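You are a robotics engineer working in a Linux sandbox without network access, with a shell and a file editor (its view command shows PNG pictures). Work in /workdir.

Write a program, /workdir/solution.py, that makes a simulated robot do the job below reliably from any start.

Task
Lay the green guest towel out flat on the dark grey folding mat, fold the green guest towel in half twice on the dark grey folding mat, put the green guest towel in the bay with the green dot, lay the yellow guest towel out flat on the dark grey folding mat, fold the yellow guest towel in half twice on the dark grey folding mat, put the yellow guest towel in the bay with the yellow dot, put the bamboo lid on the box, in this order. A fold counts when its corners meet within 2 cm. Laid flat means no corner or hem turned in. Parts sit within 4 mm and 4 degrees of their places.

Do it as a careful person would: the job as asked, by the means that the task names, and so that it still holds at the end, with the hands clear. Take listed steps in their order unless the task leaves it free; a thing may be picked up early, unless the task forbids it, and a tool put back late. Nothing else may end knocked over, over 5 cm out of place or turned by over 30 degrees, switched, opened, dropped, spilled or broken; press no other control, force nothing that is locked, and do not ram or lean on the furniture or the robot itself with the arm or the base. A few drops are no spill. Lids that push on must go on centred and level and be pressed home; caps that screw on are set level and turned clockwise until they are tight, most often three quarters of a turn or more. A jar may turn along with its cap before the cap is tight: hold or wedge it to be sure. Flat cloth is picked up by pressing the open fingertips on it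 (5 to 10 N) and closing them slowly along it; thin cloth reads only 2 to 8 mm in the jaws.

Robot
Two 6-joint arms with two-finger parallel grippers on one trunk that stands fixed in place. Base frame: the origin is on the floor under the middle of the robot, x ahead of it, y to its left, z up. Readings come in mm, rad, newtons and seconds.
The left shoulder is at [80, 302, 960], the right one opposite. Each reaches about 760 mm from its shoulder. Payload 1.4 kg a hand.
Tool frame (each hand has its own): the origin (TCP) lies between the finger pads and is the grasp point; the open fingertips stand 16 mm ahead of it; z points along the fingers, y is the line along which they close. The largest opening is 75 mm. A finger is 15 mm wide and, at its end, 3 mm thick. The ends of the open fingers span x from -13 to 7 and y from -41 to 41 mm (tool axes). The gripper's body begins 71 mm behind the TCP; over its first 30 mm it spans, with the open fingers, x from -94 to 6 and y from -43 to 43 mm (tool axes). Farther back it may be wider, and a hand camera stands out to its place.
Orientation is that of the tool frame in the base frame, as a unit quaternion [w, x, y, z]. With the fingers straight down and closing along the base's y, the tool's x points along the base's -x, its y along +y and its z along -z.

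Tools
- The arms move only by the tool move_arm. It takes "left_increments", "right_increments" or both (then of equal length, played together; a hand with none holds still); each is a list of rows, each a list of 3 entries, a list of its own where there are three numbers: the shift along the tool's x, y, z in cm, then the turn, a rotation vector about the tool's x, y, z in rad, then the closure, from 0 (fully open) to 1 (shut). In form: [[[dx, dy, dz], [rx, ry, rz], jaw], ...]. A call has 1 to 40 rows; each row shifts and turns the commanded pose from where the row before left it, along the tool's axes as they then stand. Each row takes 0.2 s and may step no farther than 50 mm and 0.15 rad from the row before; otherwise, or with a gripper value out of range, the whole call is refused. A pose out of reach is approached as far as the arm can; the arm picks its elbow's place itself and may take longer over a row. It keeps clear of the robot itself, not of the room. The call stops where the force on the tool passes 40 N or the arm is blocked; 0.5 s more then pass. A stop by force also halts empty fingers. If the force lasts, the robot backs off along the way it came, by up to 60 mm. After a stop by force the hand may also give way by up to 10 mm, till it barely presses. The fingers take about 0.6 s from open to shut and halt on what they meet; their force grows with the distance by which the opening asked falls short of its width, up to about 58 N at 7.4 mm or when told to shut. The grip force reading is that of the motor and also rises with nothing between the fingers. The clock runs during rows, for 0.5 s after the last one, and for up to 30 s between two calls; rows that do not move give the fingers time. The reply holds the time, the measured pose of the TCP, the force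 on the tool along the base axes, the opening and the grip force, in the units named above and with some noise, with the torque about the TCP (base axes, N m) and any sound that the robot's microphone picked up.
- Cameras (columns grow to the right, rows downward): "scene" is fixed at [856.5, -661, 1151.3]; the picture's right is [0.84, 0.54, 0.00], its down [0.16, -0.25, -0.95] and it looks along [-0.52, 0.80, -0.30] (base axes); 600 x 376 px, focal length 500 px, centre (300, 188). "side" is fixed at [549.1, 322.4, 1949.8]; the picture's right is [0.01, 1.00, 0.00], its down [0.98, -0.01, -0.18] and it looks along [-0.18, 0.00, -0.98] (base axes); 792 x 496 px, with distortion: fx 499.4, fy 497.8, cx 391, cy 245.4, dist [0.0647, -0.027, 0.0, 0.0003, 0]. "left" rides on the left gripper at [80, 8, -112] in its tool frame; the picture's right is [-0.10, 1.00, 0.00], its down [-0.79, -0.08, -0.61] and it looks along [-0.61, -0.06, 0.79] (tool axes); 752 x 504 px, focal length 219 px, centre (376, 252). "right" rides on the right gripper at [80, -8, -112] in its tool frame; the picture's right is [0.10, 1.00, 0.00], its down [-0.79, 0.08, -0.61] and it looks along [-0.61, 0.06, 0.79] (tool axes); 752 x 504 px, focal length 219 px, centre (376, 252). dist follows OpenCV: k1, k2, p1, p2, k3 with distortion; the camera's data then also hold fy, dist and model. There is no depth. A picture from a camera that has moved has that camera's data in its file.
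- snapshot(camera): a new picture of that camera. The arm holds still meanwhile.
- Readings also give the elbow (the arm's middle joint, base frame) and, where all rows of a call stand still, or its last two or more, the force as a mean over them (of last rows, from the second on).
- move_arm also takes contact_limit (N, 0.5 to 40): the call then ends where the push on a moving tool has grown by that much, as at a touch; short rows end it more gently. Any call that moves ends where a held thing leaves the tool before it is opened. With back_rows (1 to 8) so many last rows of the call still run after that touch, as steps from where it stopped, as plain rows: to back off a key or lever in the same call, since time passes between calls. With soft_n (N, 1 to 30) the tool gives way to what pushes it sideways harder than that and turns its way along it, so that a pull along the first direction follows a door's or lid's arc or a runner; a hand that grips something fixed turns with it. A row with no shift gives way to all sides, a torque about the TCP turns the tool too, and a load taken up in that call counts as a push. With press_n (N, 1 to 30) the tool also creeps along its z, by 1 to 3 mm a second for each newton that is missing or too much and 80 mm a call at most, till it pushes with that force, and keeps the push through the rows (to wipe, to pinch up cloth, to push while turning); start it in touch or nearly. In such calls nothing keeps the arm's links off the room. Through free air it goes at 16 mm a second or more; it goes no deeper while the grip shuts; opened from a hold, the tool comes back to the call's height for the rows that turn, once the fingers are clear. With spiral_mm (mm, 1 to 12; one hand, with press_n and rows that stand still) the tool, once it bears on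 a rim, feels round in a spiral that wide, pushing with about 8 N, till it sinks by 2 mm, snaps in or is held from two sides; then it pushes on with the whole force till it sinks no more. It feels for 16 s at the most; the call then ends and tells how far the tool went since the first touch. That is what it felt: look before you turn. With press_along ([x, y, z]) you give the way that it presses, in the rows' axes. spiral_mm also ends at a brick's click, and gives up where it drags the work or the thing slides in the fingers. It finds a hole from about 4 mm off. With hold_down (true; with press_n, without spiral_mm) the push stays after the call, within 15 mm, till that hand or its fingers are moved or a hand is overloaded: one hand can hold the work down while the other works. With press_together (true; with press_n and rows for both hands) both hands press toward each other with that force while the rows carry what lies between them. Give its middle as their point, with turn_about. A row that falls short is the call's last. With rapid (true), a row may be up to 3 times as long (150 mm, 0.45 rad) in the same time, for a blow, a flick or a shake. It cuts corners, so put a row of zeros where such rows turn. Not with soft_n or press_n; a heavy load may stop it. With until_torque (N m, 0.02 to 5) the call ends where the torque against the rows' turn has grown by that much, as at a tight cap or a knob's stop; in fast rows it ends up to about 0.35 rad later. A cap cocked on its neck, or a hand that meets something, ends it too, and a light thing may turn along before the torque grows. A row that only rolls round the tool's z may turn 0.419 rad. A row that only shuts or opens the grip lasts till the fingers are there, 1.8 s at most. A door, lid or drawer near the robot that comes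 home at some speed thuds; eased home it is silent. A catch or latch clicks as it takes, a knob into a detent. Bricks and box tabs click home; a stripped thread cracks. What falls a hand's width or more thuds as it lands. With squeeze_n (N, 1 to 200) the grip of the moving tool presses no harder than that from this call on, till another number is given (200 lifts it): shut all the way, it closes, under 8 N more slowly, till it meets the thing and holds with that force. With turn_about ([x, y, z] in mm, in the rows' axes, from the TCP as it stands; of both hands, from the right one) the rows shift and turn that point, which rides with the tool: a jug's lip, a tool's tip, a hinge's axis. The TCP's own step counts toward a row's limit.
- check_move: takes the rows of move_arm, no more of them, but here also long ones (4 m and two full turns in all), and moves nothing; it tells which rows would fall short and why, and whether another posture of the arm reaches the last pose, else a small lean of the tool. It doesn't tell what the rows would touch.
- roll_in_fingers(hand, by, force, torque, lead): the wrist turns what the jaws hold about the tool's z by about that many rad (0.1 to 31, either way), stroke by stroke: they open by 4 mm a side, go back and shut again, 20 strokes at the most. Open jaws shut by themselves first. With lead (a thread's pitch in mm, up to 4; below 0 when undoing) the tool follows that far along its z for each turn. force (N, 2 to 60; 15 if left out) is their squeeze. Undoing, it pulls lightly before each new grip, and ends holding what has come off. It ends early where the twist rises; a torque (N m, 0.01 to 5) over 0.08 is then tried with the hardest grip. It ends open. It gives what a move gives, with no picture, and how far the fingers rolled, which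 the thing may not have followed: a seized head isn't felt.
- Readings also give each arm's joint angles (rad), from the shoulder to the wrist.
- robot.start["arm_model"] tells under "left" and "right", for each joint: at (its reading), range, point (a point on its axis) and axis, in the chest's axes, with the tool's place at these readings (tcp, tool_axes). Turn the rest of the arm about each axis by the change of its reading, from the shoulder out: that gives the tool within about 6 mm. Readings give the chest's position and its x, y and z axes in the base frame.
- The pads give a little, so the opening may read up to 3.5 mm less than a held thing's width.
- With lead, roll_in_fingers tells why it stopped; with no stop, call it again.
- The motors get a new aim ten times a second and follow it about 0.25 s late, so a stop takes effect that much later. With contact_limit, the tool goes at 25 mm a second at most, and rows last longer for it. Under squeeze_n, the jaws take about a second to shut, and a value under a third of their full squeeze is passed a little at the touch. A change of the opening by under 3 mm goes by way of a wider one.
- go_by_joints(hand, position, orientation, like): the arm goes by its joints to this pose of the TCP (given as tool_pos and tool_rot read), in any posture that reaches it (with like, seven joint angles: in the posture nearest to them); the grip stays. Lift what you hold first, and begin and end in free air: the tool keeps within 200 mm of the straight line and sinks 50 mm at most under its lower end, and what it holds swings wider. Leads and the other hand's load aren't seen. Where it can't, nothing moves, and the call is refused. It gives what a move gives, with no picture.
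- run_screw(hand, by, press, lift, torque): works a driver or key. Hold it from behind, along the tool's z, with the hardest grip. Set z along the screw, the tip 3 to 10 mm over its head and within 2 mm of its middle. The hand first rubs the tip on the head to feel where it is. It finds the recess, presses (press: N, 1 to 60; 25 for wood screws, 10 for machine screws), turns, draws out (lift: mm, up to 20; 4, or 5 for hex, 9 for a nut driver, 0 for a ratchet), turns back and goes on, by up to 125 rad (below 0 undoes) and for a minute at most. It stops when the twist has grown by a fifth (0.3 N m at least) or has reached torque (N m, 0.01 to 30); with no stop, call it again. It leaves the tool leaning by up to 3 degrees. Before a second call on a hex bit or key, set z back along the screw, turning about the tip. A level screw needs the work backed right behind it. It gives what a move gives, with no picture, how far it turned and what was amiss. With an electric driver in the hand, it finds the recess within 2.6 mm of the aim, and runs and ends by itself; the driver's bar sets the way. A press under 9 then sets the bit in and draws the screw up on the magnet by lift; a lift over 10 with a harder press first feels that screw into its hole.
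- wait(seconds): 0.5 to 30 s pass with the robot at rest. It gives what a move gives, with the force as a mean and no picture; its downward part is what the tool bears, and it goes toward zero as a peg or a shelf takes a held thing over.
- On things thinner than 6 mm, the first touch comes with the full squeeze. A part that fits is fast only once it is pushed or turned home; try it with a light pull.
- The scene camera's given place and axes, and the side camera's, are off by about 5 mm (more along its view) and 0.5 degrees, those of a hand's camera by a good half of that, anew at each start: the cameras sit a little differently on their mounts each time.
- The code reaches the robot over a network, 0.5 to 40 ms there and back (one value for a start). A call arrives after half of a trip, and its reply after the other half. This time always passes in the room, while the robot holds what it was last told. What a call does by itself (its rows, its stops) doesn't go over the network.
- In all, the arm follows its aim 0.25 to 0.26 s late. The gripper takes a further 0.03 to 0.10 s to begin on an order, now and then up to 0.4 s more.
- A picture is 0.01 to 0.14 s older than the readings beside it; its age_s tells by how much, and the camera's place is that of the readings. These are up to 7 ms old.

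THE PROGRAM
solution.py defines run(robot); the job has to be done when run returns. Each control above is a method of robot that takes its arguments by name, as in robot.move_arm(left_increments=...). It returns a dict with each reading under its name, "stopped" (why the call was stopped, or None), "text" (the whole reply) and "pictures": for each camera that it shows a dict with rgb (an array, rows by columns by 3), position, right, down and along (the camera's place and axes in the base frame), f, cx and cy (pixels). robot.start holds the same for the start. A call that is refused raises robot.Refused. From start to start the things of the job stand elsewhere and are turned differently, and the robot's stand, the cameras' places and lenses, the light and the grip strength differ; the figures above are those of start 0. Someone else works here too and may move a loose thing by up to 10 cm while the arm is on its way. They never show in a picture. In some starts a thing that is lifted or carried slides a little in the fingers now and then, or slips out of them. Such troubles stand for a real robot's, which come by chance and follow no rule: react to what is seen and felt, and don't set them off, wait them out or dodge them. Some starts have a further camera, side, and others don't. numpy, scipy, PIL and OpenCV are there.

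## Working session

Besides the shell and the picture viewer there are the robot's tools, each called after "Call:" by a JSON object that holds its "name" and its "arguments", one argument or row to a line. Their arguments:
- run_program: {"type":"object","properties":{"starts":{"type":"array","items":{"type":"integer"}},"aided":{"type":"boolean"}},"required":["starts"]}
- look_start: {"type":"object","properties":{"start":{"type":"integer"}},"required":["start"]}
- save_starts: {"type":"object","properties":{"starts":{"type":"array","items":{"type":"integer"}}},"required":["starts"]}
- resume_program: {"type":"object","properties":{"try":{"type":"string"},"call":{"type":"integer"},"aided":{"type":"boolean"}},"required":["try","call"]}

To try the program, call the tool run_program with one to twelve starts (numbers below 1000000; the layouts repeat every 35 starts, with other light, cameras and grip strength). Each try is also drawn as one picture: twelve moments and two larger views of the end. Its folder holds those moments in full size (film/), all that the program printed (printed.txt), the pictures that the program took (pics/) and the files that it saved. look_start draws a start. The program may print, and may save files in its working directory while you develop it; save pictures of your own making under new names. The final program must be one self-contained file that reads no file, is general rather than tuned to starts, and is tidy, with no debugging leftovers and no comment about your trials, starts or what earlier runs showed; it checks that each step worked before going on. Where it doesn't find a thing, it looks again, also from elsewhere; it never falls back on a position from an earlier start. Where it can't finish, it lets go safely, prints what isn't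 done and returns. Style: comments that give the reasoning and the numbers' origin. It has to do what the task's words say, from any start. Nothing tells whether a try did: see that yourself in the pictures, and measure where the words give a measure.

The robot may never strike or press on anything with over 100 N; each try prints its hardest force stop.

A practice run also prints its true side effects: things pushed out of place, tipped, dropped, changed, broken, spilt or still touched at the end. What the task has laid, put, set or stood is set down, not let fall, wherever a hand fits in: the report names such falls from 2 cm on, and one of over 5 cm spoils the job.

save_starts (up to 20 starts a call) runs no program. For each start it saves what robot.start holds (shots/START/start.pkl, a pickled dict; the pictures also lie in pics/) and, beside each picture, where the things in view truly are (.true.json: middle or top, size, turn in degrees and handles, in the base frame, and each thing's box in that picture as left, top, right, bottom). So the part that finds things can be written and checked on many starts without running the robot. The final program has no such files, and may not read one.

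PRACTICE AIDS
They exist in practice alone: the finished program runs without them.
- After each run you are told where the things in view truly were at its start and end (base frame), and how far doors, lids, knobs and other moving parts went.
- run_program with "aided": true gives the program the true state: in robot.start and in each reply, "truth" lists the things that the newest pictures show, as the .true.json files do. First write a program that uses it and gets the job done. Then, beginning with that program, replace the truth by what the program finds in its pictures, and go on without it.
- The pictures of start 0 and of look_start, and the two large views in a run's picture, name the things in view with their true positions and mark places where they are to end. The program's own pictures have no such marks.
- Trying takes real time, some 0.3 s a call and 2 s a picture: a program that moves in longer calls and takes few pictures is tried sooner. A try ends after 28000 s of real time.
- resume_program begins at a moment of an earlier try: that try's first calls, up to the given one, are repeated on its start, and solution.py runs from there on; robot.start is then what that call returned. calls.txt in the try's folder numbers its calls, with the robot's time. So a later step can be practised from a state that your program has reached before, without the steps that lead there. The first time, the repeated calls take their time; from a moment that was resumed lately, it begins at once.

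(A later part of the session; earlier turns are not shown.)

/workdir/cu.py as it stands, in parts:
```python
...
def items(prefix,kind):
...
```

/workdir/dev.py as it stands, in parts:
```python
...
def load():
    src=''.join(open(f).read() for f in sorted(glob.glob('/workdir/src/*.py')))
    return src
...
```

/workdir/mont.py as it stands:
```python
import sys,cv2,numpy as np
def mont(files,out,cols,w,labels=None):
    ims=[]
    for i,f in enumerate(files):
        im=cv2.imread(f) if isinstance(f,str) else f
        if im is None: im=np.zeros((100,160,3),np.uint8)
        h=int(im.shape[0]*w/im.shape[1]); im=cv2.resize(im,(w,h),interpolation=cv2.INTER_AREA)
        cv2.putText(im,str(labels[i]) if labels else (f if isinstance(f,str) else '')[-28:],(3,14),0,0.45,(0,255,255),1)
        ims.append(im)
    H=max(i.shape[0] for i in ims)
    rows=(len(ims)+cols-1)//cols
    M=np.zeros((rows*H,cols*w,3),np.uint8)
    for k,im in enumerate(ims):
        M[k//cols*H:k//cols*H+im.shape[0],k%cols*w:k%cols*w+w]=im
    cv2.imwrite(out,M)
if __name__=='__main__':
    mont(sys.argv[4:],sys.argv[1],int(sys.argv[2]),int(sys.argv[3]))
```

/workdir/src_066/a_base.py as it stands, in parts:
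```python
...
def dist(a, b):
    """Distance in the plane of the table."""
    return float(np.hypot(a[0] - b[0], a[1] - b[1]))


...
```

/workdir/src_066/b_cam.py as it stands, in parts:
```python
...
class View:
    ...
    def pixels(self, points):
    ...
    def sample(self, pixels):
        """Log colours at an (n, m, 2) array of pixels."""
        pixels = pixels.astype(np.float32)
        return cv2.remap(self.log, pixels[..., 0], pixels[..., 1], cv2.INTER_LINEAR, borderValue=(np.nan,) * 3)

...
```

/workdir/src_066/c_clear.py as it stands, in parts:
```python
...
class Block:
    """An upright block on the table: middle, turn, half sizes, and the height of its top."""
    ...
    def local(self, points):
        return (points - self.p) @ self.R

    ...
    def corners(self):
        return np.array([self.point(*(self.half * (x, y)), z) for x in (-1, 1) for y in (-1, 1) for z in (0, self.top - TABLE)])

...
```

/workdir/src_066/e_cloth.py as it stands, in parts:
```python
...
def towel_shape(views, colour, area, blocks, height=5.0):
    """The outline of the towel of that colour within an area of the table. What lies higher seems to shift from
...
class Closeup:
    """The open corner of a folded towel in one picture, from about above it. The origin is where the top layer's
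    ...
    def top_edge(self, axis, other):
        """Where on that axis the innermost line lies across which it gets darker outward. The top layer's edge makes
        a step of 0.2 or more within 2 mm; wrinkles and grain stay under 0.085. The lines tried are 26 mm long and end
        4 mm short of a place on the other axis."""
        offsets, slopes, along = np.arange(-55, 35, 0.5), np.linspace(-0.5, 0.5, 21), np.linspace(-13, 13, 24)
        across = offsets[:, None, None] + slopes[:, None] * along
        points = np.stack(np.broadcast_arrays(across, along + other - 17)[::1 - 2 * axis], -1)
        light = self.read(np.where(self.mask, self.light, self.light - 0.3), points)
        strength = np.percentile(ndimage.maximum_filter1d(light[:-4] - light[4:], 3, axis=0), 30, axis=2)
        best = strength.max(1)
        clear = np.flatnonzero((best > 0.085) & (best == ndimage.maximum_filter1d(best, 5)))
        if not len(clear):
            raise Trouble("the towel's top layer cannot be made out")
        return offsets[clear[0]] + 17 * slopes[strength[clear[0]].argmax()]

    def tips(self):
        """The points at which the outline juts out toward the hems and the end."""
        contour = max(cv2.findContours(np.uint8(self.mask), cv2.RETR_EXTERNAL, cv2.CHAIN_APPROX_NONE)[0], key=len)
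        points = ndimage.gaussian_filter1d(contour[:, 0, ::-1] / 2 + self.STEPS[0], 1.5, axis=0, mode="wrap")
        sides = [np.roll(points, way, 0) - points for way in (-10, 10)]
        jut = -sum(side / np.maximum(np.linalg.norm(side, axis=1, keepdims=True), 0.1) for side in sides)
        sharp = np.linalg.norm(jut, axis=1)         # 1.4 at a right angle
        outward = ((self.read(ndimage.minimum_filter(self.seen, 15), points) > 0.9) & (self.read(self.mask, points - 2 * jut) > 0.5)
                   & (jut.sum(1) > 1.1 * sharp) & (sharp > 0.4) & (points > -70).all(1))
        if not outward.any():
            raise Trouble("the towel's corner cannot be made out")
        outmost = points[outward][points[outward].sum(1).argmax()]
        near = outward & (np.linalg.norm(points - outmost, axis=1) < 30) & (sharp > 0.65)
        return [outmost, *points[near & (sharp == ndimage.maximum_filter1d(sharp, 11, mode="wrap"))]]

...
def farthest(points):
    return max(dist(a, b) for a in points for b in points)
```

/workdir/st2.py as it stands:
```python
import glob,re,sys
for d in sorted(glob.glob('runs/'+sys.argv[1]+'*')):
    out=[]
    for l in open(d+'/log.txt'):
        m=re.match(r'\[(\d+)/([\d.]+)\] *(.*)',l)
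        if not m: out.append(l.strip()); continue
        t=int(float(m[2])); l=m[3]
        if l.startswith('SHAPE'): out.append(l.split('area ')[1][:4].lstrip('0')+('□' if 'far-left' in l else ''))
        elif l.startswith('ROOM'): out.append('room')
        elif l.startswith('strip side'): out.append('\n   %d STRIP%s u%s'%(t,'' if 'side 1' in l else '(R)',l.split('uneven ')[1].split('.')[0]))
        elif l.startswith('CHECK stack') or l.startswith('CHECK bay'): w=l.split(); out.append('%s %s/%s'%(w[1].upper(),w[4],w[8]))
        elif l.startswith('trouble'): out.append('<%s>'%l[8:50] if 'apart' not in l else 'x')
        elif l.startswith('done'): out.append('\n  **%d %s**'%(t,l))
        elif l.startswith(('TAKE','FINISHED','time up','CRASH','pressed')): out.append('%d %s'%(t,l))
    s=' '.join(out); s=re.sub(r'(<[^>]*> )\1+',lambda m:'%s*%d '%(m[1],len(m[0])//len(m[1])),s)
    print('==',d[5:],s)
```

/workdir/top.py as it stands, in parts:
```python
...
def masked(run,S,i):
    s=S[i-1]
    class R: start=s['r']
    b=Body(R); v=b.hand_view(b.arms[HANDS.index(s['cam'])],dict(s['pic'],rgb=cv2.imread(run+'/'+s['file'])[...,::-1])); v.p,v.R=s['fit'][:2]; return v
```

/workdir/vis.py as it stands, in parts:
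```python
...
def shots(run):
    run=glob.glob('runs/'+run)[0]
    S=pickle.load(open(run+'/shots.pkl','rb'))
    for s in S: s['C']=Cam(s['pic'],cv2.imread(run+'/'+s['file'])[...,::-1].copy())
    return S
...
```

```bash
cd /workdir && for d in runs/066_*; do echo == $d; grep -E "PAIRS|strip side|aims" $d/log.txt | sed 's/^\[[^]]*\] *//' | paste - - - | cut -c1-230; done; python st2.py 065 2>&1 | grep -A12 -E "start(114|121|127|131|134)" | cut -c1-200
```

```text
== runs/066_start141
aims 10.41 6.42	PAIRS L [4, 1, 6] R [-3, -28, 0] low [124, 54] [-129, 61]	strip side 1 L [0.2, 2.7] R [0.2, 1.4] uneven 16.88 tol 19
aims 10.32 8.32	PAIRS L [-8, 14, 2] R [7, 14, 4] low [130, 47] [-134, 44]	strip side 1 L [7.7, -13.3] R [7.7, 14.4] uneven 15.81 tol 19
== runs/066_start143
aims 1.77 7.61	PAIRS L [16, -29, 4] R [15, 11, 6] low [120, 65] [-135, 50]	strip side 1 L [15.1, -27.9] R [15.1, 10.7] uneven 31.75 tol 19
aims 4.75 7.61	PAIRS L [3, 0, 6] R [4, 3, 7] low [127, 53] [-130, 53]	strip side 1 L [1.9, 1.5] R [1.9, 4.2] uneven 15.85 tol 19
== runs/066_start145
aims 7.0 8.42	PAIRS L [12, -13, 1] R [12, 14, 10] low [118, 65] [-138, 42]	strip side 1 L [13.2, -10.9] R [13.2, 13.1] uneven 17.15 tol 19
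aims 6.52 8.42	PAIRS L [-11, 16, 3] R [10, 8, 7] low [133, 45] [-135, 51]	strip side 1 L [10.7, -14.4] R [10.7, 6.6] uneven 17.9 tol 19
aims 0.92 9.96	PAIRS L [12, -29, 14] R [14, 12, 2] low [121, 65] [-135, 51]	strip side 1 L [13.0, -29.0] R [13.0, 13.4] uneven 31.8 tol 19
== runs/066_start149
aims 10.86 7.0	PAIRS L [-14, 19, 1] R [-15, -15, 3] low [135, 38] [-120, 65]	strip side -1 L [-14.9, 20.0] R [-14.9, -12.3] uneven 19.3 tol 19
aims 10.86 3.09	PAIRS L [-10, 5, 1] R [-13, -22, 4] low [131, 54] [-125, 63]	strip side -1 L [-11.1, 3.9] R [-11.1, -24.2] uneven 26.58 tol 19
aims 10.86 5.53	PAIRS L [-1, 5, 6] R [0, 5, 6] low [128, 49] [-129, 49]	strip side -1 L [-2.4, 3.0] R [-2.4, -0.0] uneven 15.3 tol 19
aims 7.45 6.42	PAIRS L [3, -7, 7] R [3, -4, 8] low [126, 62] [-132, 60]	strip side -1 L [1.1, -6.7] R [1.1, -4.4] uneven 18.64 tol 19
== runs/066_start151
aims 6.36 10.55	PAIRS L [-1, 7, 6] R [0, 4, 8] low [128, 47] [-129, 49]	strip side -1 L [0.5, 1.2] R [0.5, 3.1] uneven 17.4 tol 19
aims 7.37 10.55	PAIRS L [-6, 10, 0] R [-6, -9, 7] low [132, 47] [-125, 64]	strip side -1 L [-8.0, 11.9] R [-8.0, -8.9] uneven 14.22 tol 19
== runs/066_start153
aims 8.93 5.83	PAIRS L [3, -2, 6] R [3, 8, 8] low [125, 57] [-132, 49]	strip side 1 L [-0.0, -1.5] R [0.0, -0.3] uneven 17.0 tol 19
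aims 11.07 5.4	PAIRS L [9, -1, 7] R [-7, -34, 1] low [120, 57] [-127, 62]	strip side 1 L [0.5, -0.9] R [0.5, 1.8] uneven 16.63 tol 19
aims 11.07 8.18	PAIRS L [10, -10, 6] R [10, 16, 5] low [120, 65] [-136, 42]	strip side 1 L [11.3, -9.1] R [11.3, 17.0] uneven 15.73 tol 19
== runs/066_start157
aims 5.02 8.9	PAIRS L [8, -18, 2] R [7, 17, 3] low [123, 62] [-132, 44]	strip side 1 L [7.1, -18.7] R [7.1, 14.4] uneven 19.96 tol 19
== runs/066_start159
aims 7.81 8.55	PAIRS L [7, -6, 6] R [6, 13, 4] low [124, 61] [-133, 46]	strip side 1 L [7.4, -4.7] R [7.4, 13.4] uneven 15.45 tol 19
aims 5.28 7.01	PAIRS L [4, -20, 6] R [7, 0, 6] low [125, 60] [-132, 57]	strip side 1 L [6.7, -20.2] R [6.7, -1.4] uneven 21.3 tol 19
aims 6.13 6.55	PAIRS L [3, -2, 6] R [3, 11, 4] low [126, 55] [-133, 42]	strip side 1 L [2.1, -4.6] R [2.1, 1.7] uneven 15.37 tol 19
== runs/066_start162
aims 7.55 6.25	PAIRS L [-13, 8, 11] R [-11, -17, 4] low [132, 43] [-123, 64]	strip side -1 L [-13.0, 10.6] R [-13.0, -15.1] uneven 19.96 tol 19
aims 7.05 6.25	PAIRS L [-3, -1, 12] R [-2, -8, 3] low [130, 51] [-127, 61]	strip side -1 L [-2.6, 1.6] R [-2.6, -8.1] uneven 14.95 tol 19
aims 11.67 2.47		
== runs/066_start167
aims 12.9 4.97	PAIRS L [17, -23, 5] R [-20, -19, 4] low [119, 57] [-117, 63]	strip side -1 L [-18.3, 25.9] R [-18.3, -18.8] uneven 26.21 tol 19
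aims 8.8 7.77	PAIRS L [4, -9, 4] R [3, 5, 8] low [125, 62] [-131, 52]	strip side -1 L [0.2, -8.7] R [0.2, 1.0] uneven 18.49 tol 19
aims 9.58 4.63	PAIRS L [-11, 11, 1] R [-12, -22, 6] low [132, 46] [-123, 65]	strip side -1 L [-10.8, 11.2] R [-10.8, -22.0] uneven 24.45 tol 19
aims 9.58 3.16	PAIRS L [-10, 9, 3] R [-10, -18, 7] low [133, 49] [-124, 65]	strip side -1 L [-10.3, 8.7] R [-10.3, -17.2] uneven 20.03 tol 19
== runs/066_start170
aims 7.56 4.47	PAIRS L [-14, 7, 11] R [-12, -21, 9] low [132, 48] [-123, 64]	strip side -1 L [-12.1, 10.6] R [-12.1, -20.2] uneven 23.59 tol 19
aims 7.56 7.42	PAIRS L [-3, 4, 11] R [-2, 3, 7] low [129, 50] [-129, 52]	strip side -1 L [-1.7, 6.5] R [-1.7, 1.4] uneven 16.47 tol 19
== runs/066_start173
aims 10.24 6.57	PAIRS L [5, -1, 6] R [-3, -31, 0] low [123, 52] [-129, 61]	strip side 1 L [0.1, 2.3] R [0.1, 1.8] uneven 16.97 tol 19
aims 10.0 8.28	PAIRS L [8, -13, 3] R [6, 13, 4] low [122, 63] [-135, 44]	strip side 1 L [7.6, -13.7] R [7.6, 13.9] uneven 15.64 tol 19
aims 8.71 8.28	PAIRS L [11, -16, 3] R [9, 6, 5] low [122, 64] [-133, 53]	strip side 1 L [10.0, -16.7] R [10.0, 6.5] uneven 19.48 tol 19
aims 8.71 10.52	PAIRS L [10, -8, 7] R [9, 14, 3] low [121, 64] [-136, 43]	strip side 1 L [10.1, -7.9] R [10.1, 15.4] uneven 15.2 tol 19
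== 065_start114 .46 room .46 1.05□ 
   129 STRIP u33 x 1.03□ 1.07□ 
   217 STRIP(R) u24 x 1.03□ 
   300 STRIP(R) u23 x 1.04□ 
   375 STRIP(R) u28 x 1.04□ 
   451 STRIP(R) u25 x 1.03□ 1.06□ 
   544 STRIP(R) u25 x 1.04□ 
   630 STRIP(R) u28 x 1.03□ 1.07□ 
   725 STRIP(R) u24 x 1.04□ 
   814 STRIP(R) u27 x 1.03□ 1.05□ 
   910 STRIP(R) u27 x 1.03□ 
   997 STRIP(R) u26 x 1033 time up
== 065_start116 .48 room .48 1.04□ 1.06□ <the green towel was not found> *40 <the green towel is not folded and in its b> 567 FINISHED
--
== 065_start121 .43 room .43 room .43 1.01□ 1.05□ 1.06□ 
   171 STRIP u19 x 1.05□ 
   244 STRIP u17 STACK 17/25 BAY 40/28 x 315 TAKE OUT .42 .37 .41 .34 .38 .89 .87 <the towel is not in the fingers> .87 .87 .94 .86 .76 .95 .92 .96□ <the green towel does not lie flat> .96□ .96□ .97□ 
== 065_start125 .45 room .45 room .45 .83 .76 1.04□ 1.07□ 1.07□ 
   238 STRIP u17 STACK 13/16 BAY 9/158 
  **311 done green** .29 .42 .55 1.01□ 1.05□ 1.07□ 
   487 STRIP u12 STACK 15/14 BAY 19/18 
  **562 done yellow** 644 pressed 0.65 -3.57 650 FINISHED
== 065_start127 .44 room .44 room .44 1.03 .99 1.06□ 
   226 STRIP u13 STACK 17/18 BAY 19/18 
  **290 done green** .27 .41 .90 1.02□ 1.03□ 
   458 STRIP u18 STACK 17/30 BAY 35/32 x 524 TAKE OUT .36 .84 .94□ .94□ .99□ .97□ 1.02□ .99□ 1.03□ 1.03□ 1.03□ 1.06□ 1.07□ 1.07□ 1.07□ <the yellow towel does not lie flat> 1.06□ 1.07□ 1.06□ 1.07□ 1.07
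   953 STRIP(R) u14 STACK 13/15 BAY 17/16 
  **1021 done yellow** 1106 pressed 5.31 -2.53 1186 pressed -1.71 -3.97 1192 FINISHED
== 065_start131 .47 room .47 room .47 1.06□ 
   156 STRIP u18 STACK 21/22 x .49 .69 .96□ .99□ 1.01□ 1.01□ 1.02□ 1.02□ 1.03□ 1.04□ <no hand reaches an end of the strip> .54 .69 1.05□ 
   520 STRIP u13 STACK 17/19 BAY 23/22 x 590 TAKE OUT .55 .46 .66 1.03□ <no hand reaches an end of the strip> .54 .41 .62 .96 1.05□ <no hand reaches an end of the strip> .53 .68 .98□ 1.05□ 1.09□ 
   1108 STRIP u15 STACK 19/21 x .49 1168 time up
== 065_start134 .25 room <the towel is not in the fingers> .25 .41 .44 <a move ended early: out of reach> .39 .37 .33 .38 .59 <a move ended early: out of reach> .53 .75 <a move ended early: out of rea
   513 STRIP(R) u15 STACK 12/14 BAY 22/15 x 586 TAKE OUT .42 .51 .81□ .81□ .82□ .82□ .82□ 1.04□ 
   826 STRIP(R) u21 x 1.03□ 1.05□ 
   923 STRIP(R) u20 x 1.01 .99□ 1.03□ 1.02□ 1.07□ 1061 time up
== 065_start136 .43 room .43 .63 .72 1.03□ 
   213 STRIP u18 STACK 14/15 BAY 21/20 
  **273 done green** .27 .56 .61 .95□ .96□ .99□ .99□ .98□ 1.05□ 
   492 STRIP u15 STACK 16/18 BAY 34/32 x 558 TAKE OUT .50 .49 .55 .45 .41 .48 .48 .44 .47 .40 .99□ 1.06□ 1.06□ 
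   1001 STRIP u14 STACK 17/17 BAY 17/18 
  **1069 done yellow** 1069 time up
== 065_start138 .46 room .46 1.03□ 1.07□ 
   143 STRIP u16 STACK 12/11 BAY 16/16 
  **205 done green** .25 .63 .82 .99□ 1.03□ 1.06□ 
```

```bash
cd /workdir && cat > cb.py <<'E'
from cu import *
ims=[];lab=[]
for pre in sys.argv[1:]:
  for run,S,f,C in items(pre,'stack'):
    if not f['boxed']: continue
    v=masked(run,S,f['view']); ax=np.array([f['N'],f['E']]); o=at(C[-1],f['corner'][2]); st=np.arange(-60,35,0.35)
    col=v.sample(v.pixels(o+st[:,None,None]*ax[0]+st[:,None]*ax[1])); im=np.exp(np.nan_to_num(col))-4
    im=np.ascontiguousarray(np.clip(im*190/np.percentile(im[...,1],90),0,255).astype(np.uint8)[...,::-1])
    def px(p):
        q=v.p+(p-v.p)*(v.p[2]-o[2])/(v.p[2]-p[2]); return tuple(((((q-o)@ax.T)[::-1]+60)/0.35).astype(int))
    for k,p in enumerate(C): cv2.circle(im,px(p),3,((255,0,0),(255,255,0),(0,255,255),(0,0,255))[k],-1)
    try:
        P=Closeup(v,f['colour'],f['corner'],f['N'],f['E'],f['boxed']).corners(f['drop'])
        for k,p in enumerate(P): cv2.circle(im,px(p-UP*f['drop']*(k>0)),8,(255,0,255) if k else (0,0,255),1)
    except Trouble: P=np.zeros((1,3))
    ims.append(im); lab.append('%s %d/%d top%s'%(run[14:],farthest(P),farthest(C),((P[0]-f['corner'])@ax.T).astype(int).tolist()))
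mont(ims,'view/a.png',7,270,lab)
E
python cb.py 065 066
```

```text
(no output)
```

View /workdir/view/a.png

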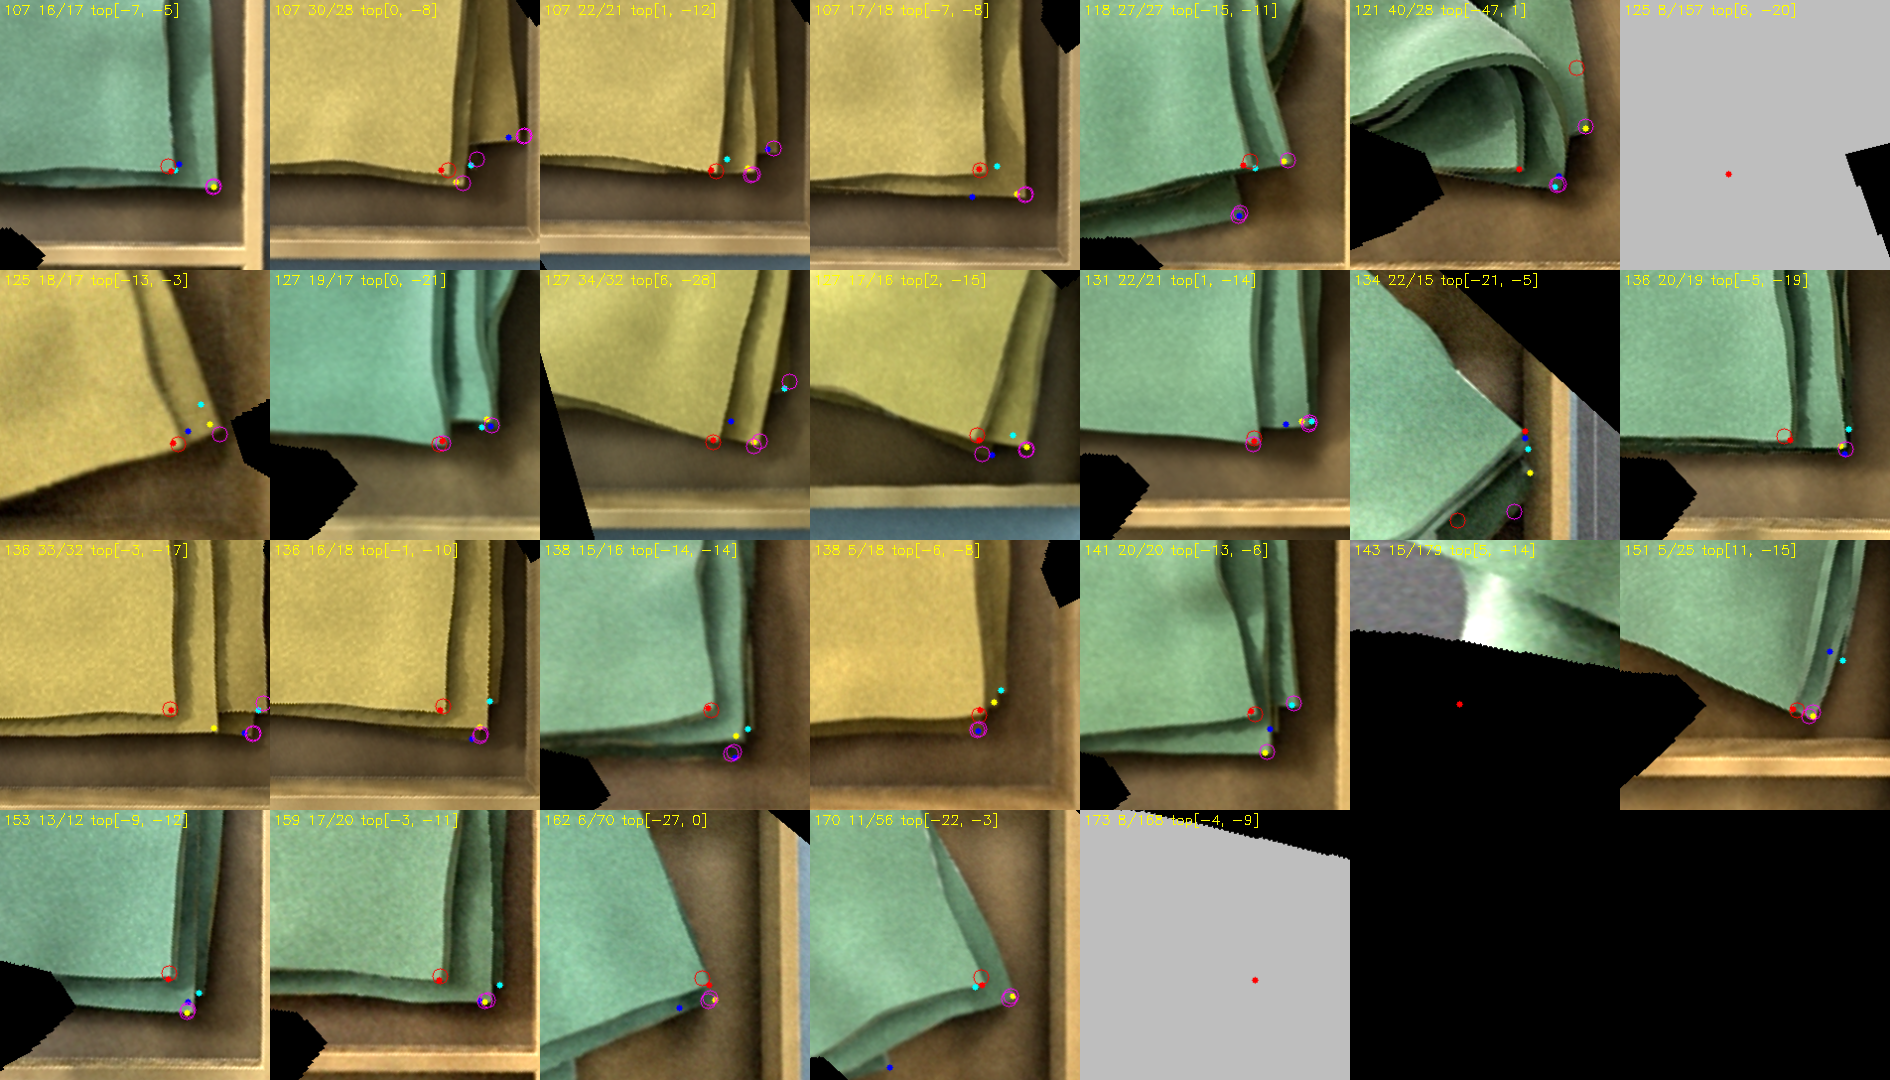

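```bash
cd /workdir && cat top.py | head -30; cat > cr.py <<'E'
from dev import *
import sys
from top import masked
rows=[]
for run in sorted(glob.glob('runs/065_*')+glob.glob('runs/066_*')):
    if not os.path.exists(run+'/closeups.pkl'): continue
    S=pickle.load(open(run+'/shots.pkl','rb')); U=[u for u in pickle.load(open(run+'/closeups.pkl','rb')) if u['drop']==LAYER and 'seen' in u]
    for f in pickle.load(open(run+'/folds.pkl','rb')):
        if f['k']!=1: continue
        us=[u for u in U if 0<u['call']-f['call']<=8][:2]
        if len(us)<2: continue
        p,yaw,half=f['block']; b=Block(p,yaw,half,TABLE)
        sh=towel_shape([masked(run,S,n) for n in f['views']],f['colour'],Block(p,yaw,(130,190),TABLE),[])
        cre=b.local(sh.side(yaw+np.pi)); k=np.polyfit(cre[:,1],cre[:,0],1)
        C=b.local(f['C'])
        for side,u in zip((1,-1),us):
            c=np.polyval(k,side*125); two=C[C[:,1]*side>0]; seen=b.local(u['seen']); up=seen[0]; lo=max(seen[1:],key=lambda t:dist(t,up))
            if len(two)!=2: continue
            two=two[np.argsort([dist(t,up) for t in two])]
            rows.append((run[5:],side,up[0]-c,lo[0]-c,two[0,0]-c,two[1,0]-c,side*(lo[1]-up[1]),side*(two[1,1]-two[0,1])))
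pickle.dump(rows,open('cr.pkl','wb'))
for r in sorted(rows,key=lambda r:r[4]-r[5]): print(r[0],'%+d'%r[1],'seen up %.0f lo %.0f | true up %.0f lo %.0f sum %.0f | out seen %.0f true %.0f'%(*r[2:6],r[4]+r[5],*r[6:]),'  MISS' if abs((r[2]-r[3])-(r[4]-r[5]))>5 else '')
E
timeout 500 python cr.py
```

```text
"""top views of logged folds: top.py RUN [k]"""
import sys,glob,pickle
from dev import *
from mont import mont
def view(run,S,i):
    s=S[i-1]; v=View(dict(s['pic'],rgb=cv2.imread(run+'/'+s['file'])[...,::-1])); v.p,v.R=s['fit'][:2]; return v
def topview(v,p,yaw,half,z=748,cell=0.6):
    g=Map(Block(p,yaw,half,z),cell); im=np.exp(np.nan_to_num(g.colours(v)))-4
    return g,np.ascontiguousarray(np.clip(im*1.7,0,255).astype(np.uint8)[...,::-1])
if __name__=='__main__':
    ims=[];lab=[]
    for run in sorted(glob.glob('runs/'+sys.argv[1]+'*')):
        if not os.path.exists(run+'/folds.pkl'): continue
        S=pickle.load(open(run+'/shots.pkl','rb'))
        for f in pickle.load(open(run+'/folds.pkl','rb')):
            if len(sys.argv)>2 and str(f['k']) not in sys.argv[2]: continue
            for i in f['views'][:int(sys.argv[4]) if len(sys.argv)>4 else 2]:
                p,yaw,half=f['block']; g,im=topview(view(run,S,i),p,yaw,(90,90 if f['k']==2 else 150))
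                if f['C'] is not None:
                    for k,c in enumerate(g.cells(f['C'])): cv2.circle(im,(int(c[1]),int(c[0])),2,(0,0,255),-1)
                ims.append(im); lab.append(run[5:].replace('_start','/')+' %s%d'%(f['colour'][0],f['call']))
    cols=int(sys.argv[3]) if len(sys.argv)>3 else 4
    mont(ims,'view/a.png',cols,min(420,1500//cols),lab)
def masked(run,S,i):
    s=S[i-1]
    class R: start=s['r']
    b=Body(R); v=b.hand_view(b.arms[HANDS.index(s['cam'])],dict(s['pic'],rgb=cv2.imread(run+'/'+s['file'])[...,::-1])); v.p,v.R=s['fit'][:2]; return v
066_start143 +1 seen up 109 lo 137 | true up 108 lo 137 sum 245 | out seen -15 true -16 
065_start118 +1 seen up 107 lo 136 | true up 107 lo 135 sum 242 | out seen -8 true -8 
065_start114 -1 seen up 101 lo 125 | true up 100 lo 125 sum 224 | out seen -13 true -13 
065_start114 -1 seen up 98 lo 124 | true up 99 lo 123 sum 222 | out seen -12 true -12 
065_start114 -1 seen up 101 lo 126 | true up 102 lo 126 sum 227 | out seen -13 true -14 
065_start114 -1 seen up 101 lo 126 | true up 102 lo 125 sum 227 | out seen -13 true -14 
065_start114 -1 seen up 101 lo 124 | true up 101 lo 124 sum 226 | out seen -10 true -7 
065_start114 -1 seen up 98 lo 122 | true up 99 lo 122 sum 222 | out seen -9 true -9 
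065_start114 -1 seen up 101 lo 126 | true up 102 lo 124 sum 227 | out seen -11 true -12 
066_start149 -1 seen up 102 lo 126 | true up 103 lo 126 sum 229 | out seen -13 true -13 
065_start114 -1 seen up 104 lo 126 | true up 104 lo 125 sum 230 | out seen -8 true -8 
065_start114 -1 seen up 107 lo 127 | true up 105 lo 127 sum 232 | out seen -13 true -15 
066_start170 -1 seen up 104 lo 124 | true up 102 lo 124 sum 226 | out seen -11 true -12 
066_start159 +1 seen up 105 lo 125 | true up 104 lo 124 sum 229 | out seen -4 true -4 
065_start114 -1 seen up 104 lo 125 | true up 105 lo 124 sum 230 | out seen -9 true -9 
066_start167 -1 seen up 104 lo 123 | true up 103 lo 122 sum 225 | out seen -21 true -20 
065_start134 -1 seen up 115 lo 134 | true up 116 lo 134 sum 249 | out seen -8 true -9 
066_start162 -1 seen up 108 lo 124 | true up 107 lo 123 sum 230 | out seen -12 true -11 
066_start145 +1 seen up 115 lo 129 | true up 111 lo 127 sum 238 | out seen -11 true -11 
066_start173 +1 seen up 114 lo 131 | true up 114 lo 130 sum 244 | out seen -10 true -11 
065_start121 +1 seen up 90 lo 106 | true up 90 lo 105 sum 195 | out seen -6 true -6 
066_start149 -1 seen up 110 lo 123 | true up 108 lo 123 sum 232 | out seen -15 true -15 
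065_start138 +1 seen up 112 lo 124 | true up 110 lo 124 sum 234 | out seen -7 true -8 
066_start141 +1 seen up 116 lo 129 | true up 114 lo 128 sum 241 | out seen -8 true -8 
065_start136 +1 seen up 117 lo 129 | true up 115 lo 129 sum 244 | out seen -6 true -6 
065_start131 +1 seen up 113 lo 128 | true up 114 lo 127 sum 241 | out seen -5 true -4 
066_start173 +1 seen up 115 lo 129 | true up 114 lo 127 sum 242 | out seen -8 true -8 
065_start107 +1 seen up 116 lo 127 | true up 113 lo 126 sum 239 | out seen -13 true -13 
066_start145 +1 seen up 116 lo 127 | true up 114 lo 127 sum 241 | out seen -12 true -12 
065_start107 +1 seen up 119 lo 131 | true up 118 lo 130 sum 248 | out seen -8 true -8 
065_start131 +1 seen up 109 lo 123 | true up 110 lo 122 sum 232 | out seen 5 true 4 
065_start107 +1 seen up 117 lo 129 | true up 116 lo 128 sum 245 | out seen -8 true -7 
065_start127 -1 seen up 115 lo 127 | true up 114 lo 126 sum 241 | out seen -3 true -5 
065_start134 -1 seen up 112 lo 125 | true up 113 lo 125 sum 238 | out seen -5 true -5 
065_start125 +1 seen up 114 lo 124 | true up 113 lo 124 sum 236 | out seen -3 true -3 
065_start107 +1 seen up 119 lo 127 | true up 118 lo 128 sum 245 | out seen -5 true -5 
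066_start153 +1 seen up 120 lo 130 | true up 119 lo 129 sum 249 | out seen -10 true -10 
066_start167 +1 seen up 117 lo 126 | true up 117 lo 126 sum 243 | out seen -0 true -4 
065_start118 -1 seen up 115 lo 123 | true up 114 lo 123 sum 237 | out seen 2 true 2 
065_start136 +1 seen up 117 lo 127 | true up 118 lo 127 sum 245 | out seen 1 true 0 
066_start151 -1 seen up 117 lo 126 | true up 117 lo 126 sum 243 | out seen -4 true -6 
065_start118 +1 seen up 115 lo 125 | true up 115 lo 124 sum 239 | out seen 0 true 3 
065_start118 +1 seen up 116 lo 126 | true up 117 lo 125 sum 242 | out seen -6 true -6 
065_start127 +1 seen up 117 lo 123 | true up 115 lo 123 sum 238 | out seen -4 true -6 
065_start138 +1 seen up 120 lo 126 | true up 119 lo 127 sum 247 | out seen -3 true -4 
065_start136 +1 seen up 117 lo 126 | true up 118 lo 126 sum 243 | out seen -4 true -3 
066_start162 -1 seen up 111 lo 119 | true up 110 lo 118 sum 229 | out seen -2 true -2 
065_start131 +1 seen up 121 lo 127 | true up 119 lo 126 sum 244 | out seen -4 true -5 
066_start159 +1 seen up 123 lo 127 | true up 121 lo 127 sum 249 | out seen -6 true -7 
065_start131 -1 seen up 121 lo 126 | true up 121 lo 126 sum 246 | out seen 6 true 8 
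065_start127 -1 seen up 115 lo 120 | true up 114 lo 119 sum 233 | out seen 5 true 4 
065_start131 -1 seen up 123 lo 126 | true up 121 lo 125 sum 246 | out seen -9 true -7 
065_start131 -1 seen up 112 lo 116 | true up 112 lo 116 sum 228 | out seen -2 true -3 
065_start114 +1 seen up 118 lo 122 | true up 119 lo 122 sum 241 | out seen 9 true 8 
065_start107 +1 seen up 116 lo 118 | true up 114 lo 117 sum 231 | out seen 0 true -0 
065_start131 -1 seen up 118 lo 120 | true up 117 lo 120 sum 238 | out seen 4 true 4 
065_start114 +1 seen up 118 lo 123 | true up 119 lo 121 sum 240 | out seen 11 true 10 
065_start114 +1 seen up 121 lo 123 | true up 121 lo 123 sum 244 | out seen 10 true 9 
066_start153 +1 seen up 120 lo 121 | true up 119 lo 121 sum 241 | out seen -2 true -3 
066_start159 +1 seen up 115 lo 119 | true up 116 lo 118 sum 235 | out seen -2 true -3 
065_start138 -1 seen up 120 lo 122 | true up 121 lo 122 sum 244 | out seen 9 true 10 
066_start153 +1 seen up 113 lo 114 | true up 114 lo 115 sum 229 | out seen -0 true -9 
065_start121 +1 seen up 123 lo 123 | true up 120 lo 121 sum 241 | out seen 4 true 3 
065_start125 +1 seen up 118 lo 119 | true up 116 lo 117 sum 234 | out seen -4 true -2 
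065_start131 +1 seen up 123 lo 124 | true up 123 lo 124 sum 247 | out seen 3 true 1 
066_start173 +1 seen up 112 lo 110 | true up 112 lo 112 sum 224 | out seen 0 true -5 
066_start159 -1 seen up 118 lo 119 | true up 119 lo 119 sum 238 | out seen 7 true 7 
066_start143 +1 seen up 124 lo 122 | true up 122 lo 122 sum 244 | out seen 3 true 3 
065_start131 +1 seen up 118 lo 117 | true up 117 lo 117 sum 235 | out seen 2 true 3 
065_start127 -1 seen up 120 lo 116 | true up 118 lo 117 sum 236 | out seen 1 true 2 
066_start162 +1 seen up 126 lo 124 | true up 124 lo 123 sum 246 | out seen 3 true -3 
065_start131 -1 seen up 112 lo 110 | true up 110 lo 109 sum 220 | out seen -0 true -1 
066_start141 +1 seen up 115 lo 113 | true up 114 lo 113 sum 227 | out seen 0 true -4 
065_start125 -1 seen up 127 lo 124 | true up 126 lo 124 sum 251 | out seen 6 true 5 
065_start134 +1 seen up 126 lo 123 | true up 125 lo 123 sum 247 | out seen 8 true 5 
065_start114 +1 seen up 124 lo 120 | true up 123 lo 120 sum 244 | out seen 11 true 8 
066_start170 -1 seen up 118 lo 117 | true up 117 lo 114 sum 231 | out seen 0 true -2 
066_start143 -1 seen up 119 lo 115 | true up 118 lo 115 sum 234 | out seen 4 true 4 
065_start118 -1 seen up 125 lo 119 | true up 124 lo 120 sum 244 | out seen 6 true 5 
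066_start170 +1 seen up 123 lo 117 | true up 120 lo 116 sum 237 | out seen 2 true 3 
066_start151 -1 seen up 116 lo 113 | true up 114 lo 110 sum 223 | out seen 0 true 0 
066_start167 -1 seen up 120 lo 119 | true up 120 lo 115 sum 234 | out seen 0 true 3 
066_start149 +1 seen up 123 lo 119 | true up 124 lo 119 sum 243 | out seen 11 true 10 
065_start136 -1 seen up 118 lo 116 | true up 117 lo 112 sum 228 | out seen -1 true 3 
065_start118 +1 seen up 118 lo 118 | true up 118 lo 113 sum 232 | out seen -3 true -0 
066_start149 -1 seen up 119 lo 119 | true up 120 lo 115 sum 234 | out seen -1 true 0   MISS
065_start125 -1 seen up 115 lo 113 | true up 113 lo 108 sum 222 | out seen -0 true 2 
066_start149 +1 seen up 122 lo 119 | true up 120 lo 115 sum 235 | out seen 2 true 1 
065_start114 +1 seen up 125 lo 120 | true up 124 lo 118 sum 243 | out seen 13 true 12 
065_start114 +1 seen up 122 lo 116 | true up 122 lo 116 sum 238 | out seen 13 true 12 
066_start173 -1 seen up 122 lo 116 | true up 122 lo 116 sum 238 | out seen 10 true 9 
065_start107 -1 seen up 119 lo 119 | true up 121 lo 115 sum 237 | out seen 1 true -0   MISS
065_start121 -1 seen up 119 lo 111 | true up 118 lo 112 sum 230 | out seen 7 true 5 
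065_start118 -1 seen up 121 lo 113 | true up 119 lo 112 sum 231 | out seen 10 true 11 
065_start114 +1 seen up 126 lo 120 | true up 126 lo 119 sum 246 | out seen 14 true 11 
066_start170 +1 seen up 125 lo 115 | true up 122 lo 115 sum 236 | out seen 12 true 14 
065_start107 -1 seen up 121 lo 112 | true up 119 lo 112 sum 231 | out seen 15 true 15 
066_start151 +1 seen up 123 lo 122 | true up 122 lo 115 sum 237 | out seen -3 true 1   MISS
065_start127 +1 seen up 121 lo 113 | true up 120 lo 113 sum 234 | out seen 6 true 5 
065_start138 -1 seen up 120 lo 120 | true up 120 lo 113 sum 232 | out seen 1 true 3   MISS
065_start114 +1 seen up 126 lo 120 | true up 127 lo 119 sum 246 | out seen 14 true 12 
065_start114 +1 seen up 126 lo 119 | true up 126 lo 118 sum 245 | out seen 13 true 11 
066_start145 -1 seen up 123 lo 116 | true up 123 lo 116 sum 239 | out seen 11 true 10 
065_start107 -1 seen up 125 lo 115 | true up 124 lo 116 sum 239 | out seen 10 true 8 
065_start121 -1 seen up 112 lo 110 | true up 111 lo 103 sum 214 | out seen 1 true -7   MISS
065_start131 +1 seen up 122 lo 122 | true up 121 lo 113 sum 234 | out seen 1 true 4   MISS
066_start153 -1 seen up 121 lo 121 | true up 122 lo 114 sum 236 | out seen -0 true 3   MISS
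066_start162 +1 seen up 122 lo 112 | true up 120 lo 112 sum 232 | out seen 13 true 13 
066_start151 +1 seen up 127 lo 115 | true up 126 lo 116 sum 242 | out seen 8 true 6 
065_start136 -1 seen up 122 lo 110 | true up 120 lo 110 sum 231 | out seen 7 true 6 
065_start134 +1 seen up 118 lo 108 | true up 117 lo 107 sum 224 | out seen 10 true 9 
065_start114 +1 seen up 123 lo 112 | true up 123 lo 113 sum 236 | out seen 13 true 12 
066_start143 -1 seen up 119 lo 109 | true up 120 lo 109 sum 229 | out seen 15 true 15 
066_start159 -1 seen up 117 lo 115 | true up 116 lo 104 sum 220 | out seen 2 true 3   MISS
065_start107 -1 seen up 128 lo 128 | true up 126 lo 114 sum 240 | out seen -1 true 4   MISS
065_start136 -1 seen up 124 lo 110 | true up 124 lo 111 sum 235 | out seen 8 true 6 
066_start173 -1 seen up 125 lo 111 | true up 124 lo 111 sum 235 | out seen 8 true 6 
066_start159 -1 seen up 124 lo 111 | true up 123 lo 110 sum 234 | out seen 7 true 6 
065_start118 -1 seen up 124 lo 125 | true up 124 lo 111 sum 235 | out seen -1 true 1   MISS
065_start107 -1 seen up 127 lo 114 | true up 127 lo 114 sum 240 | out seen 10 true 9 
065_start131 -1 seen up 112 lo 111 | true up 114 lo 101 sum 216 | out seen -0 true -19   MISS
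066_start141 -1 seen up 117 lo 102 | true up 117 lo 103 sum 221 | out seen 8 true 7 
066_start145 -1 seen up 125 lo 112 | true up 125 lo 111 sum 236 | out seen 13 true 12 
066_start153 -1 seen up 127 lo 110 | true up 125 lo 109 sum 234 | out seen 11 true 10 
065_start127 +1 seen up 126 lo 125 | true up 126 lo 108 sum 233 | out seen 2 true 3   MISS
066_start149 +1 seen up 129 lo 109 | true up 128 lo 109 sum 238 | out seen 15 true 14 
066_start167 +1 seen up 133 lo 107 | true up 131 lo 108 sum 240 | out seen 18 true 17 
066_start141 -1 seen up 141 lo 140 | true up 138 lo 110 sum 248 | out seen 1 true 3   MISS
066_start173 -1 seen up 140 lo 139 | true up 138 lo 106 sum 244 | out seen 0 true 3   MISS
066_start153 -1 seen up 141 lo 139 | true up 139 lo 105 sum 243 | out seen 1 true 7   MISS
```

```bash
cd /workdir && cat > cs.py <<'E'
from cu import *
import re,dev
src=load()
def variant(r):
    g={}; exec(src.replace("axis=1) < 30) & (sharp > 0.65)","axis=1) < %d) & (sharp > 0.65)"%r).replace("return offsets[clear[0]] + 17 * slopes[strength[clear[0]].argmax()]","self.sl=getattr(self,'sl',[])+[slopes[strength[clear[0]].argmax()]]; return offsets[clear[0]] + 17 * slopes[strength[clear[0]].argmax()]"),g); return g
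G=[variant(30),variant(65)]
for pre in('063','065','066'):
  for run,S,f,C in items(pre,'stack'):
    v=masked(run,S,f['view']); out=[]
    for g in G:
        try: c=g['Closeup'](v,f['colour'],f['corner'],f['N'],f['E'],f['boxed']); out.append(round(farthest(c.corners(f['drop']))))
        except g['Trouble']: out.append(None)
    if f['boxed'] or out[0]!=out[1]: print(run[5:],'bay' if f['boxed'] else 'mat',out,round(farthest(C)),np.round(c.sl[-2:],2),'skew %.2f'%((c.sl[-2]-c.sl[-1])/2))
E
timeout 500 python cs.py; cat t13.py; cat mock.py; grep -n "def level_lean" -A22 src/c_clear.py
```

```text
063_start20 bay [33, 33] 31 [0.  0.1] skew -0.05
063_start71 bay [19, 19] 14 [0.1 0. ] skew 0.05
063_start75 bay [20, 20] 16 [0. 0.] skew 0.00
063_start75 bay [29, 29] 28 [ 0.05 -0.1 ] skew 0.08
063_start80 bay [24, 24] 22 [ 0.25 -0.25] skew 0.25
065_start107 bay [17, 17] 17 [0. 0.] skew 0.00
065_start107 bay [31, 31] 29 [0.1 0. ] skew 0.05
065_start107 bay [22, 22] 22 [ 0.2  -0.05] skew 0.13
065_start107 bay [18, 18] 18 [0. 0.] skew 0.00
065_start118 bay [28, 28] 28 [-0.25  0.3 ] skew -0.28
065_start121 bay [40, 40] 28 [0.25 0.15] skew 0.05
065_start125 bay [9, 9] 158 [ 0.4 -0.2] skew 0.30
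065_start125 bay [19, 19] 18 [-0.25  0.4 ] skew -0.33
065_start127 bay [19, 19] 18 [0.15 0.  ] skew 0.08
065_start127 bay [35, 35] 32 [ 0.4  -0.25] skew 0.33
065_start127 bay [17, 17] 16 [ 0.25 -0.3 ] skew 0.28
065_start131 bay [23, 23] 22 [0.05 0.1 ] skew -0.03
065_start134 bay [22, 22] 15 [-0.5 -0.5] skew 0.00
065_start136 bay [21, 21] 20 [ 0.  -0.1] skew 0.05
065_start136 bay [34, 34] 32 [0. 0.] skew 0.00
065_start136 bay [17, 17] 18 [0. 0.] skew 0.00
065_start138 bay [16, 16] 16 [-0.15  0.1 ] skew -0.13
065_start138 bay [6, 6] 18 [0. 0.] skew 0.00
066_start141 bay [21, 21] 21 [-0.1   0.25] skew -0.17
066_start143 bay [15, 15] 179 [ 0.15 -0.25] skew 0.20
066_start151 bay [5, 5] 26 [ 0.4 -0.2] skew 0.30
066_start153 bay [13, 13] 12 [0. 0.] skew 0.00
066_start159 bay [18, 18] 20 [0.1 0. ] skew 0.05
066_start162 bay [7, 67] 71 [-0.35  0.35] skew -0.35
066_start170 bay [12, 54] 56 [-0.3  0.5] skew -0.40
066_start173 bay [9, 9] 168 [0.1  0.15] skew -0.02
from mock import *
import sys
from multiprocessing import Pool
def one(n):
  j=job(n); out=[]; j.robot.hold=4
  if j.box.local(j.mat.point(-100,0))[0]>0: j.box=Block(j.box.p,j.box.yaw+np.pi,CASE,BOX_TOP)
  for col in COLOURS:
    j.waiting='yellow' if col=='green' else None; j.work=j.choose_work(); r='%s w%s'%(col[0],j.mat.local(j.work.p)[:2].round().astype(int).tolist())
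    N,E=heading(j.work.yaw),heading(j.work.yaw+np.pi/2); j.robot.hold=4
    side=1
    try: side=j.first_fold(col,np.array([j.work.point(127*x,127*y) for x,y in((1,1),(-1,1),(-1,-1),(1,-1))]))
    except Trouble as t: r+=' F1:'+str(t)
    p=j.places.get(col,j.work.p); r+=' s%s side %d '%(j.work.local(p)[:2].round().astype(int).tolist(),side)
    j.reach({})
    for dx,dy in((0,0),(0,6),(0,-6),(10,0),(-10,0)):
        st=j.end_stand(col,Block(p+dx*N+dy*E,j.work.yaw,(65,129),TABLE),side); r+=st[0].name[0] if st else '-'
    out.append(r.ljust(48))
  return ' '.join([str(n).ljust(3),str(j.mat.p[:2].astype(int)).ljust(12),*out])
with Pool(2) as P: print('\n'.join(P.map(one,map(int,sys.argv[1:]))))
from dev import *
import vis
class Mock:
    """follows commands exactly; no pictures"""
    class Refused(Exception): pass
    def __init__(s,n):
        s.start=vis.start(n); s.r={k:v for k,v in s.start.items() if k not in('pictures',)}; s.r.update(stopped=None,text=''); s.t=0; s.hold=4.0
    def move_arm(s,**k):
        for h in HANDS:
            rows=k.get(h+'_increments')
            if not rows: continue
            w,x,y,z=s.r[h+'_tool_rot']; R=Rotation.from_quat([x,y,z,w]).as_matrix(); p=vec(*s.r[h+'_tool_pos'])
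            for d,t,j in rows: p=p+R@vec(*d)*10; R=R@rot(t)
            x,y,z,w=Rotation.from_matrix(R).as_quat(); s.r[h+'_tool_rot']=[w,x,y,z]; s.r[h+'_tool_pos']=p.tolist(); s.r[h+'_grip_width']=max(75*(1-j),s.hold); n=len(rows)
        s.r['time']+=n*.2+.5
        return dict(s.r)
    def check_move(s,**k): return dict(text='')
def job(n):
    m=Mock(n); j=TOP(m); j.note=lambda *a:None
    T=lambda n: vis.truth(m.start,n)
    j.mat=Block(T('folding mat')['top'],np.radians(T('folding mat')['yaw']+90),MAT,TABLE)
    j.box=Block(T('towel box')['centre'],np.radians(T('towel box')['yaw']+90),CASE,BOX_TOP); j.lid=Block(T('lid')['centre'],np.radians(T('lid')['yaw']+90),CASE,TABLE+13)
    j.waiting='yellow'; j.work=j.choose_work(); j.look=lambda a:None
    return j
80:def level_lean(arm, spot, yaw, blocks, width, lean=0.0, height=0.0):
81-    """The lean, as near to the given one as can be, with which both fingertips stand on a spot; else None.
82-
83-    The hand leans about its closing line only, which keeps the tips level. Past 0.75 rad the camera would
84-    come down on the table.
85-    """
86-    leans = sorted(np.arange(-0.45, 0.76, 0.075), key=lambda angle: abs(angle - lean))
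87-    for angle in leans:
88-        R = facing(yaw, angle)
89-        p = touching(spot, R, height)
90-        if arm.chain(p, R)[2] > 0 and can_stand(arm, p, R, blocks, width, PINCH_PUSH):
91-            return angle
92-    return None
93-
94-
95-# ---------------------------------------------------------------------------------------------
96-# Moving
97-# ---------------------------------------------------------------------------------------------
98-
99-class Way:
100-    """A waypoint. What is left out stays as it was; width is the opening in mm, push in N."""
101-
102-    def __init__(self, p=None, R=None, width=None, push=None):
```

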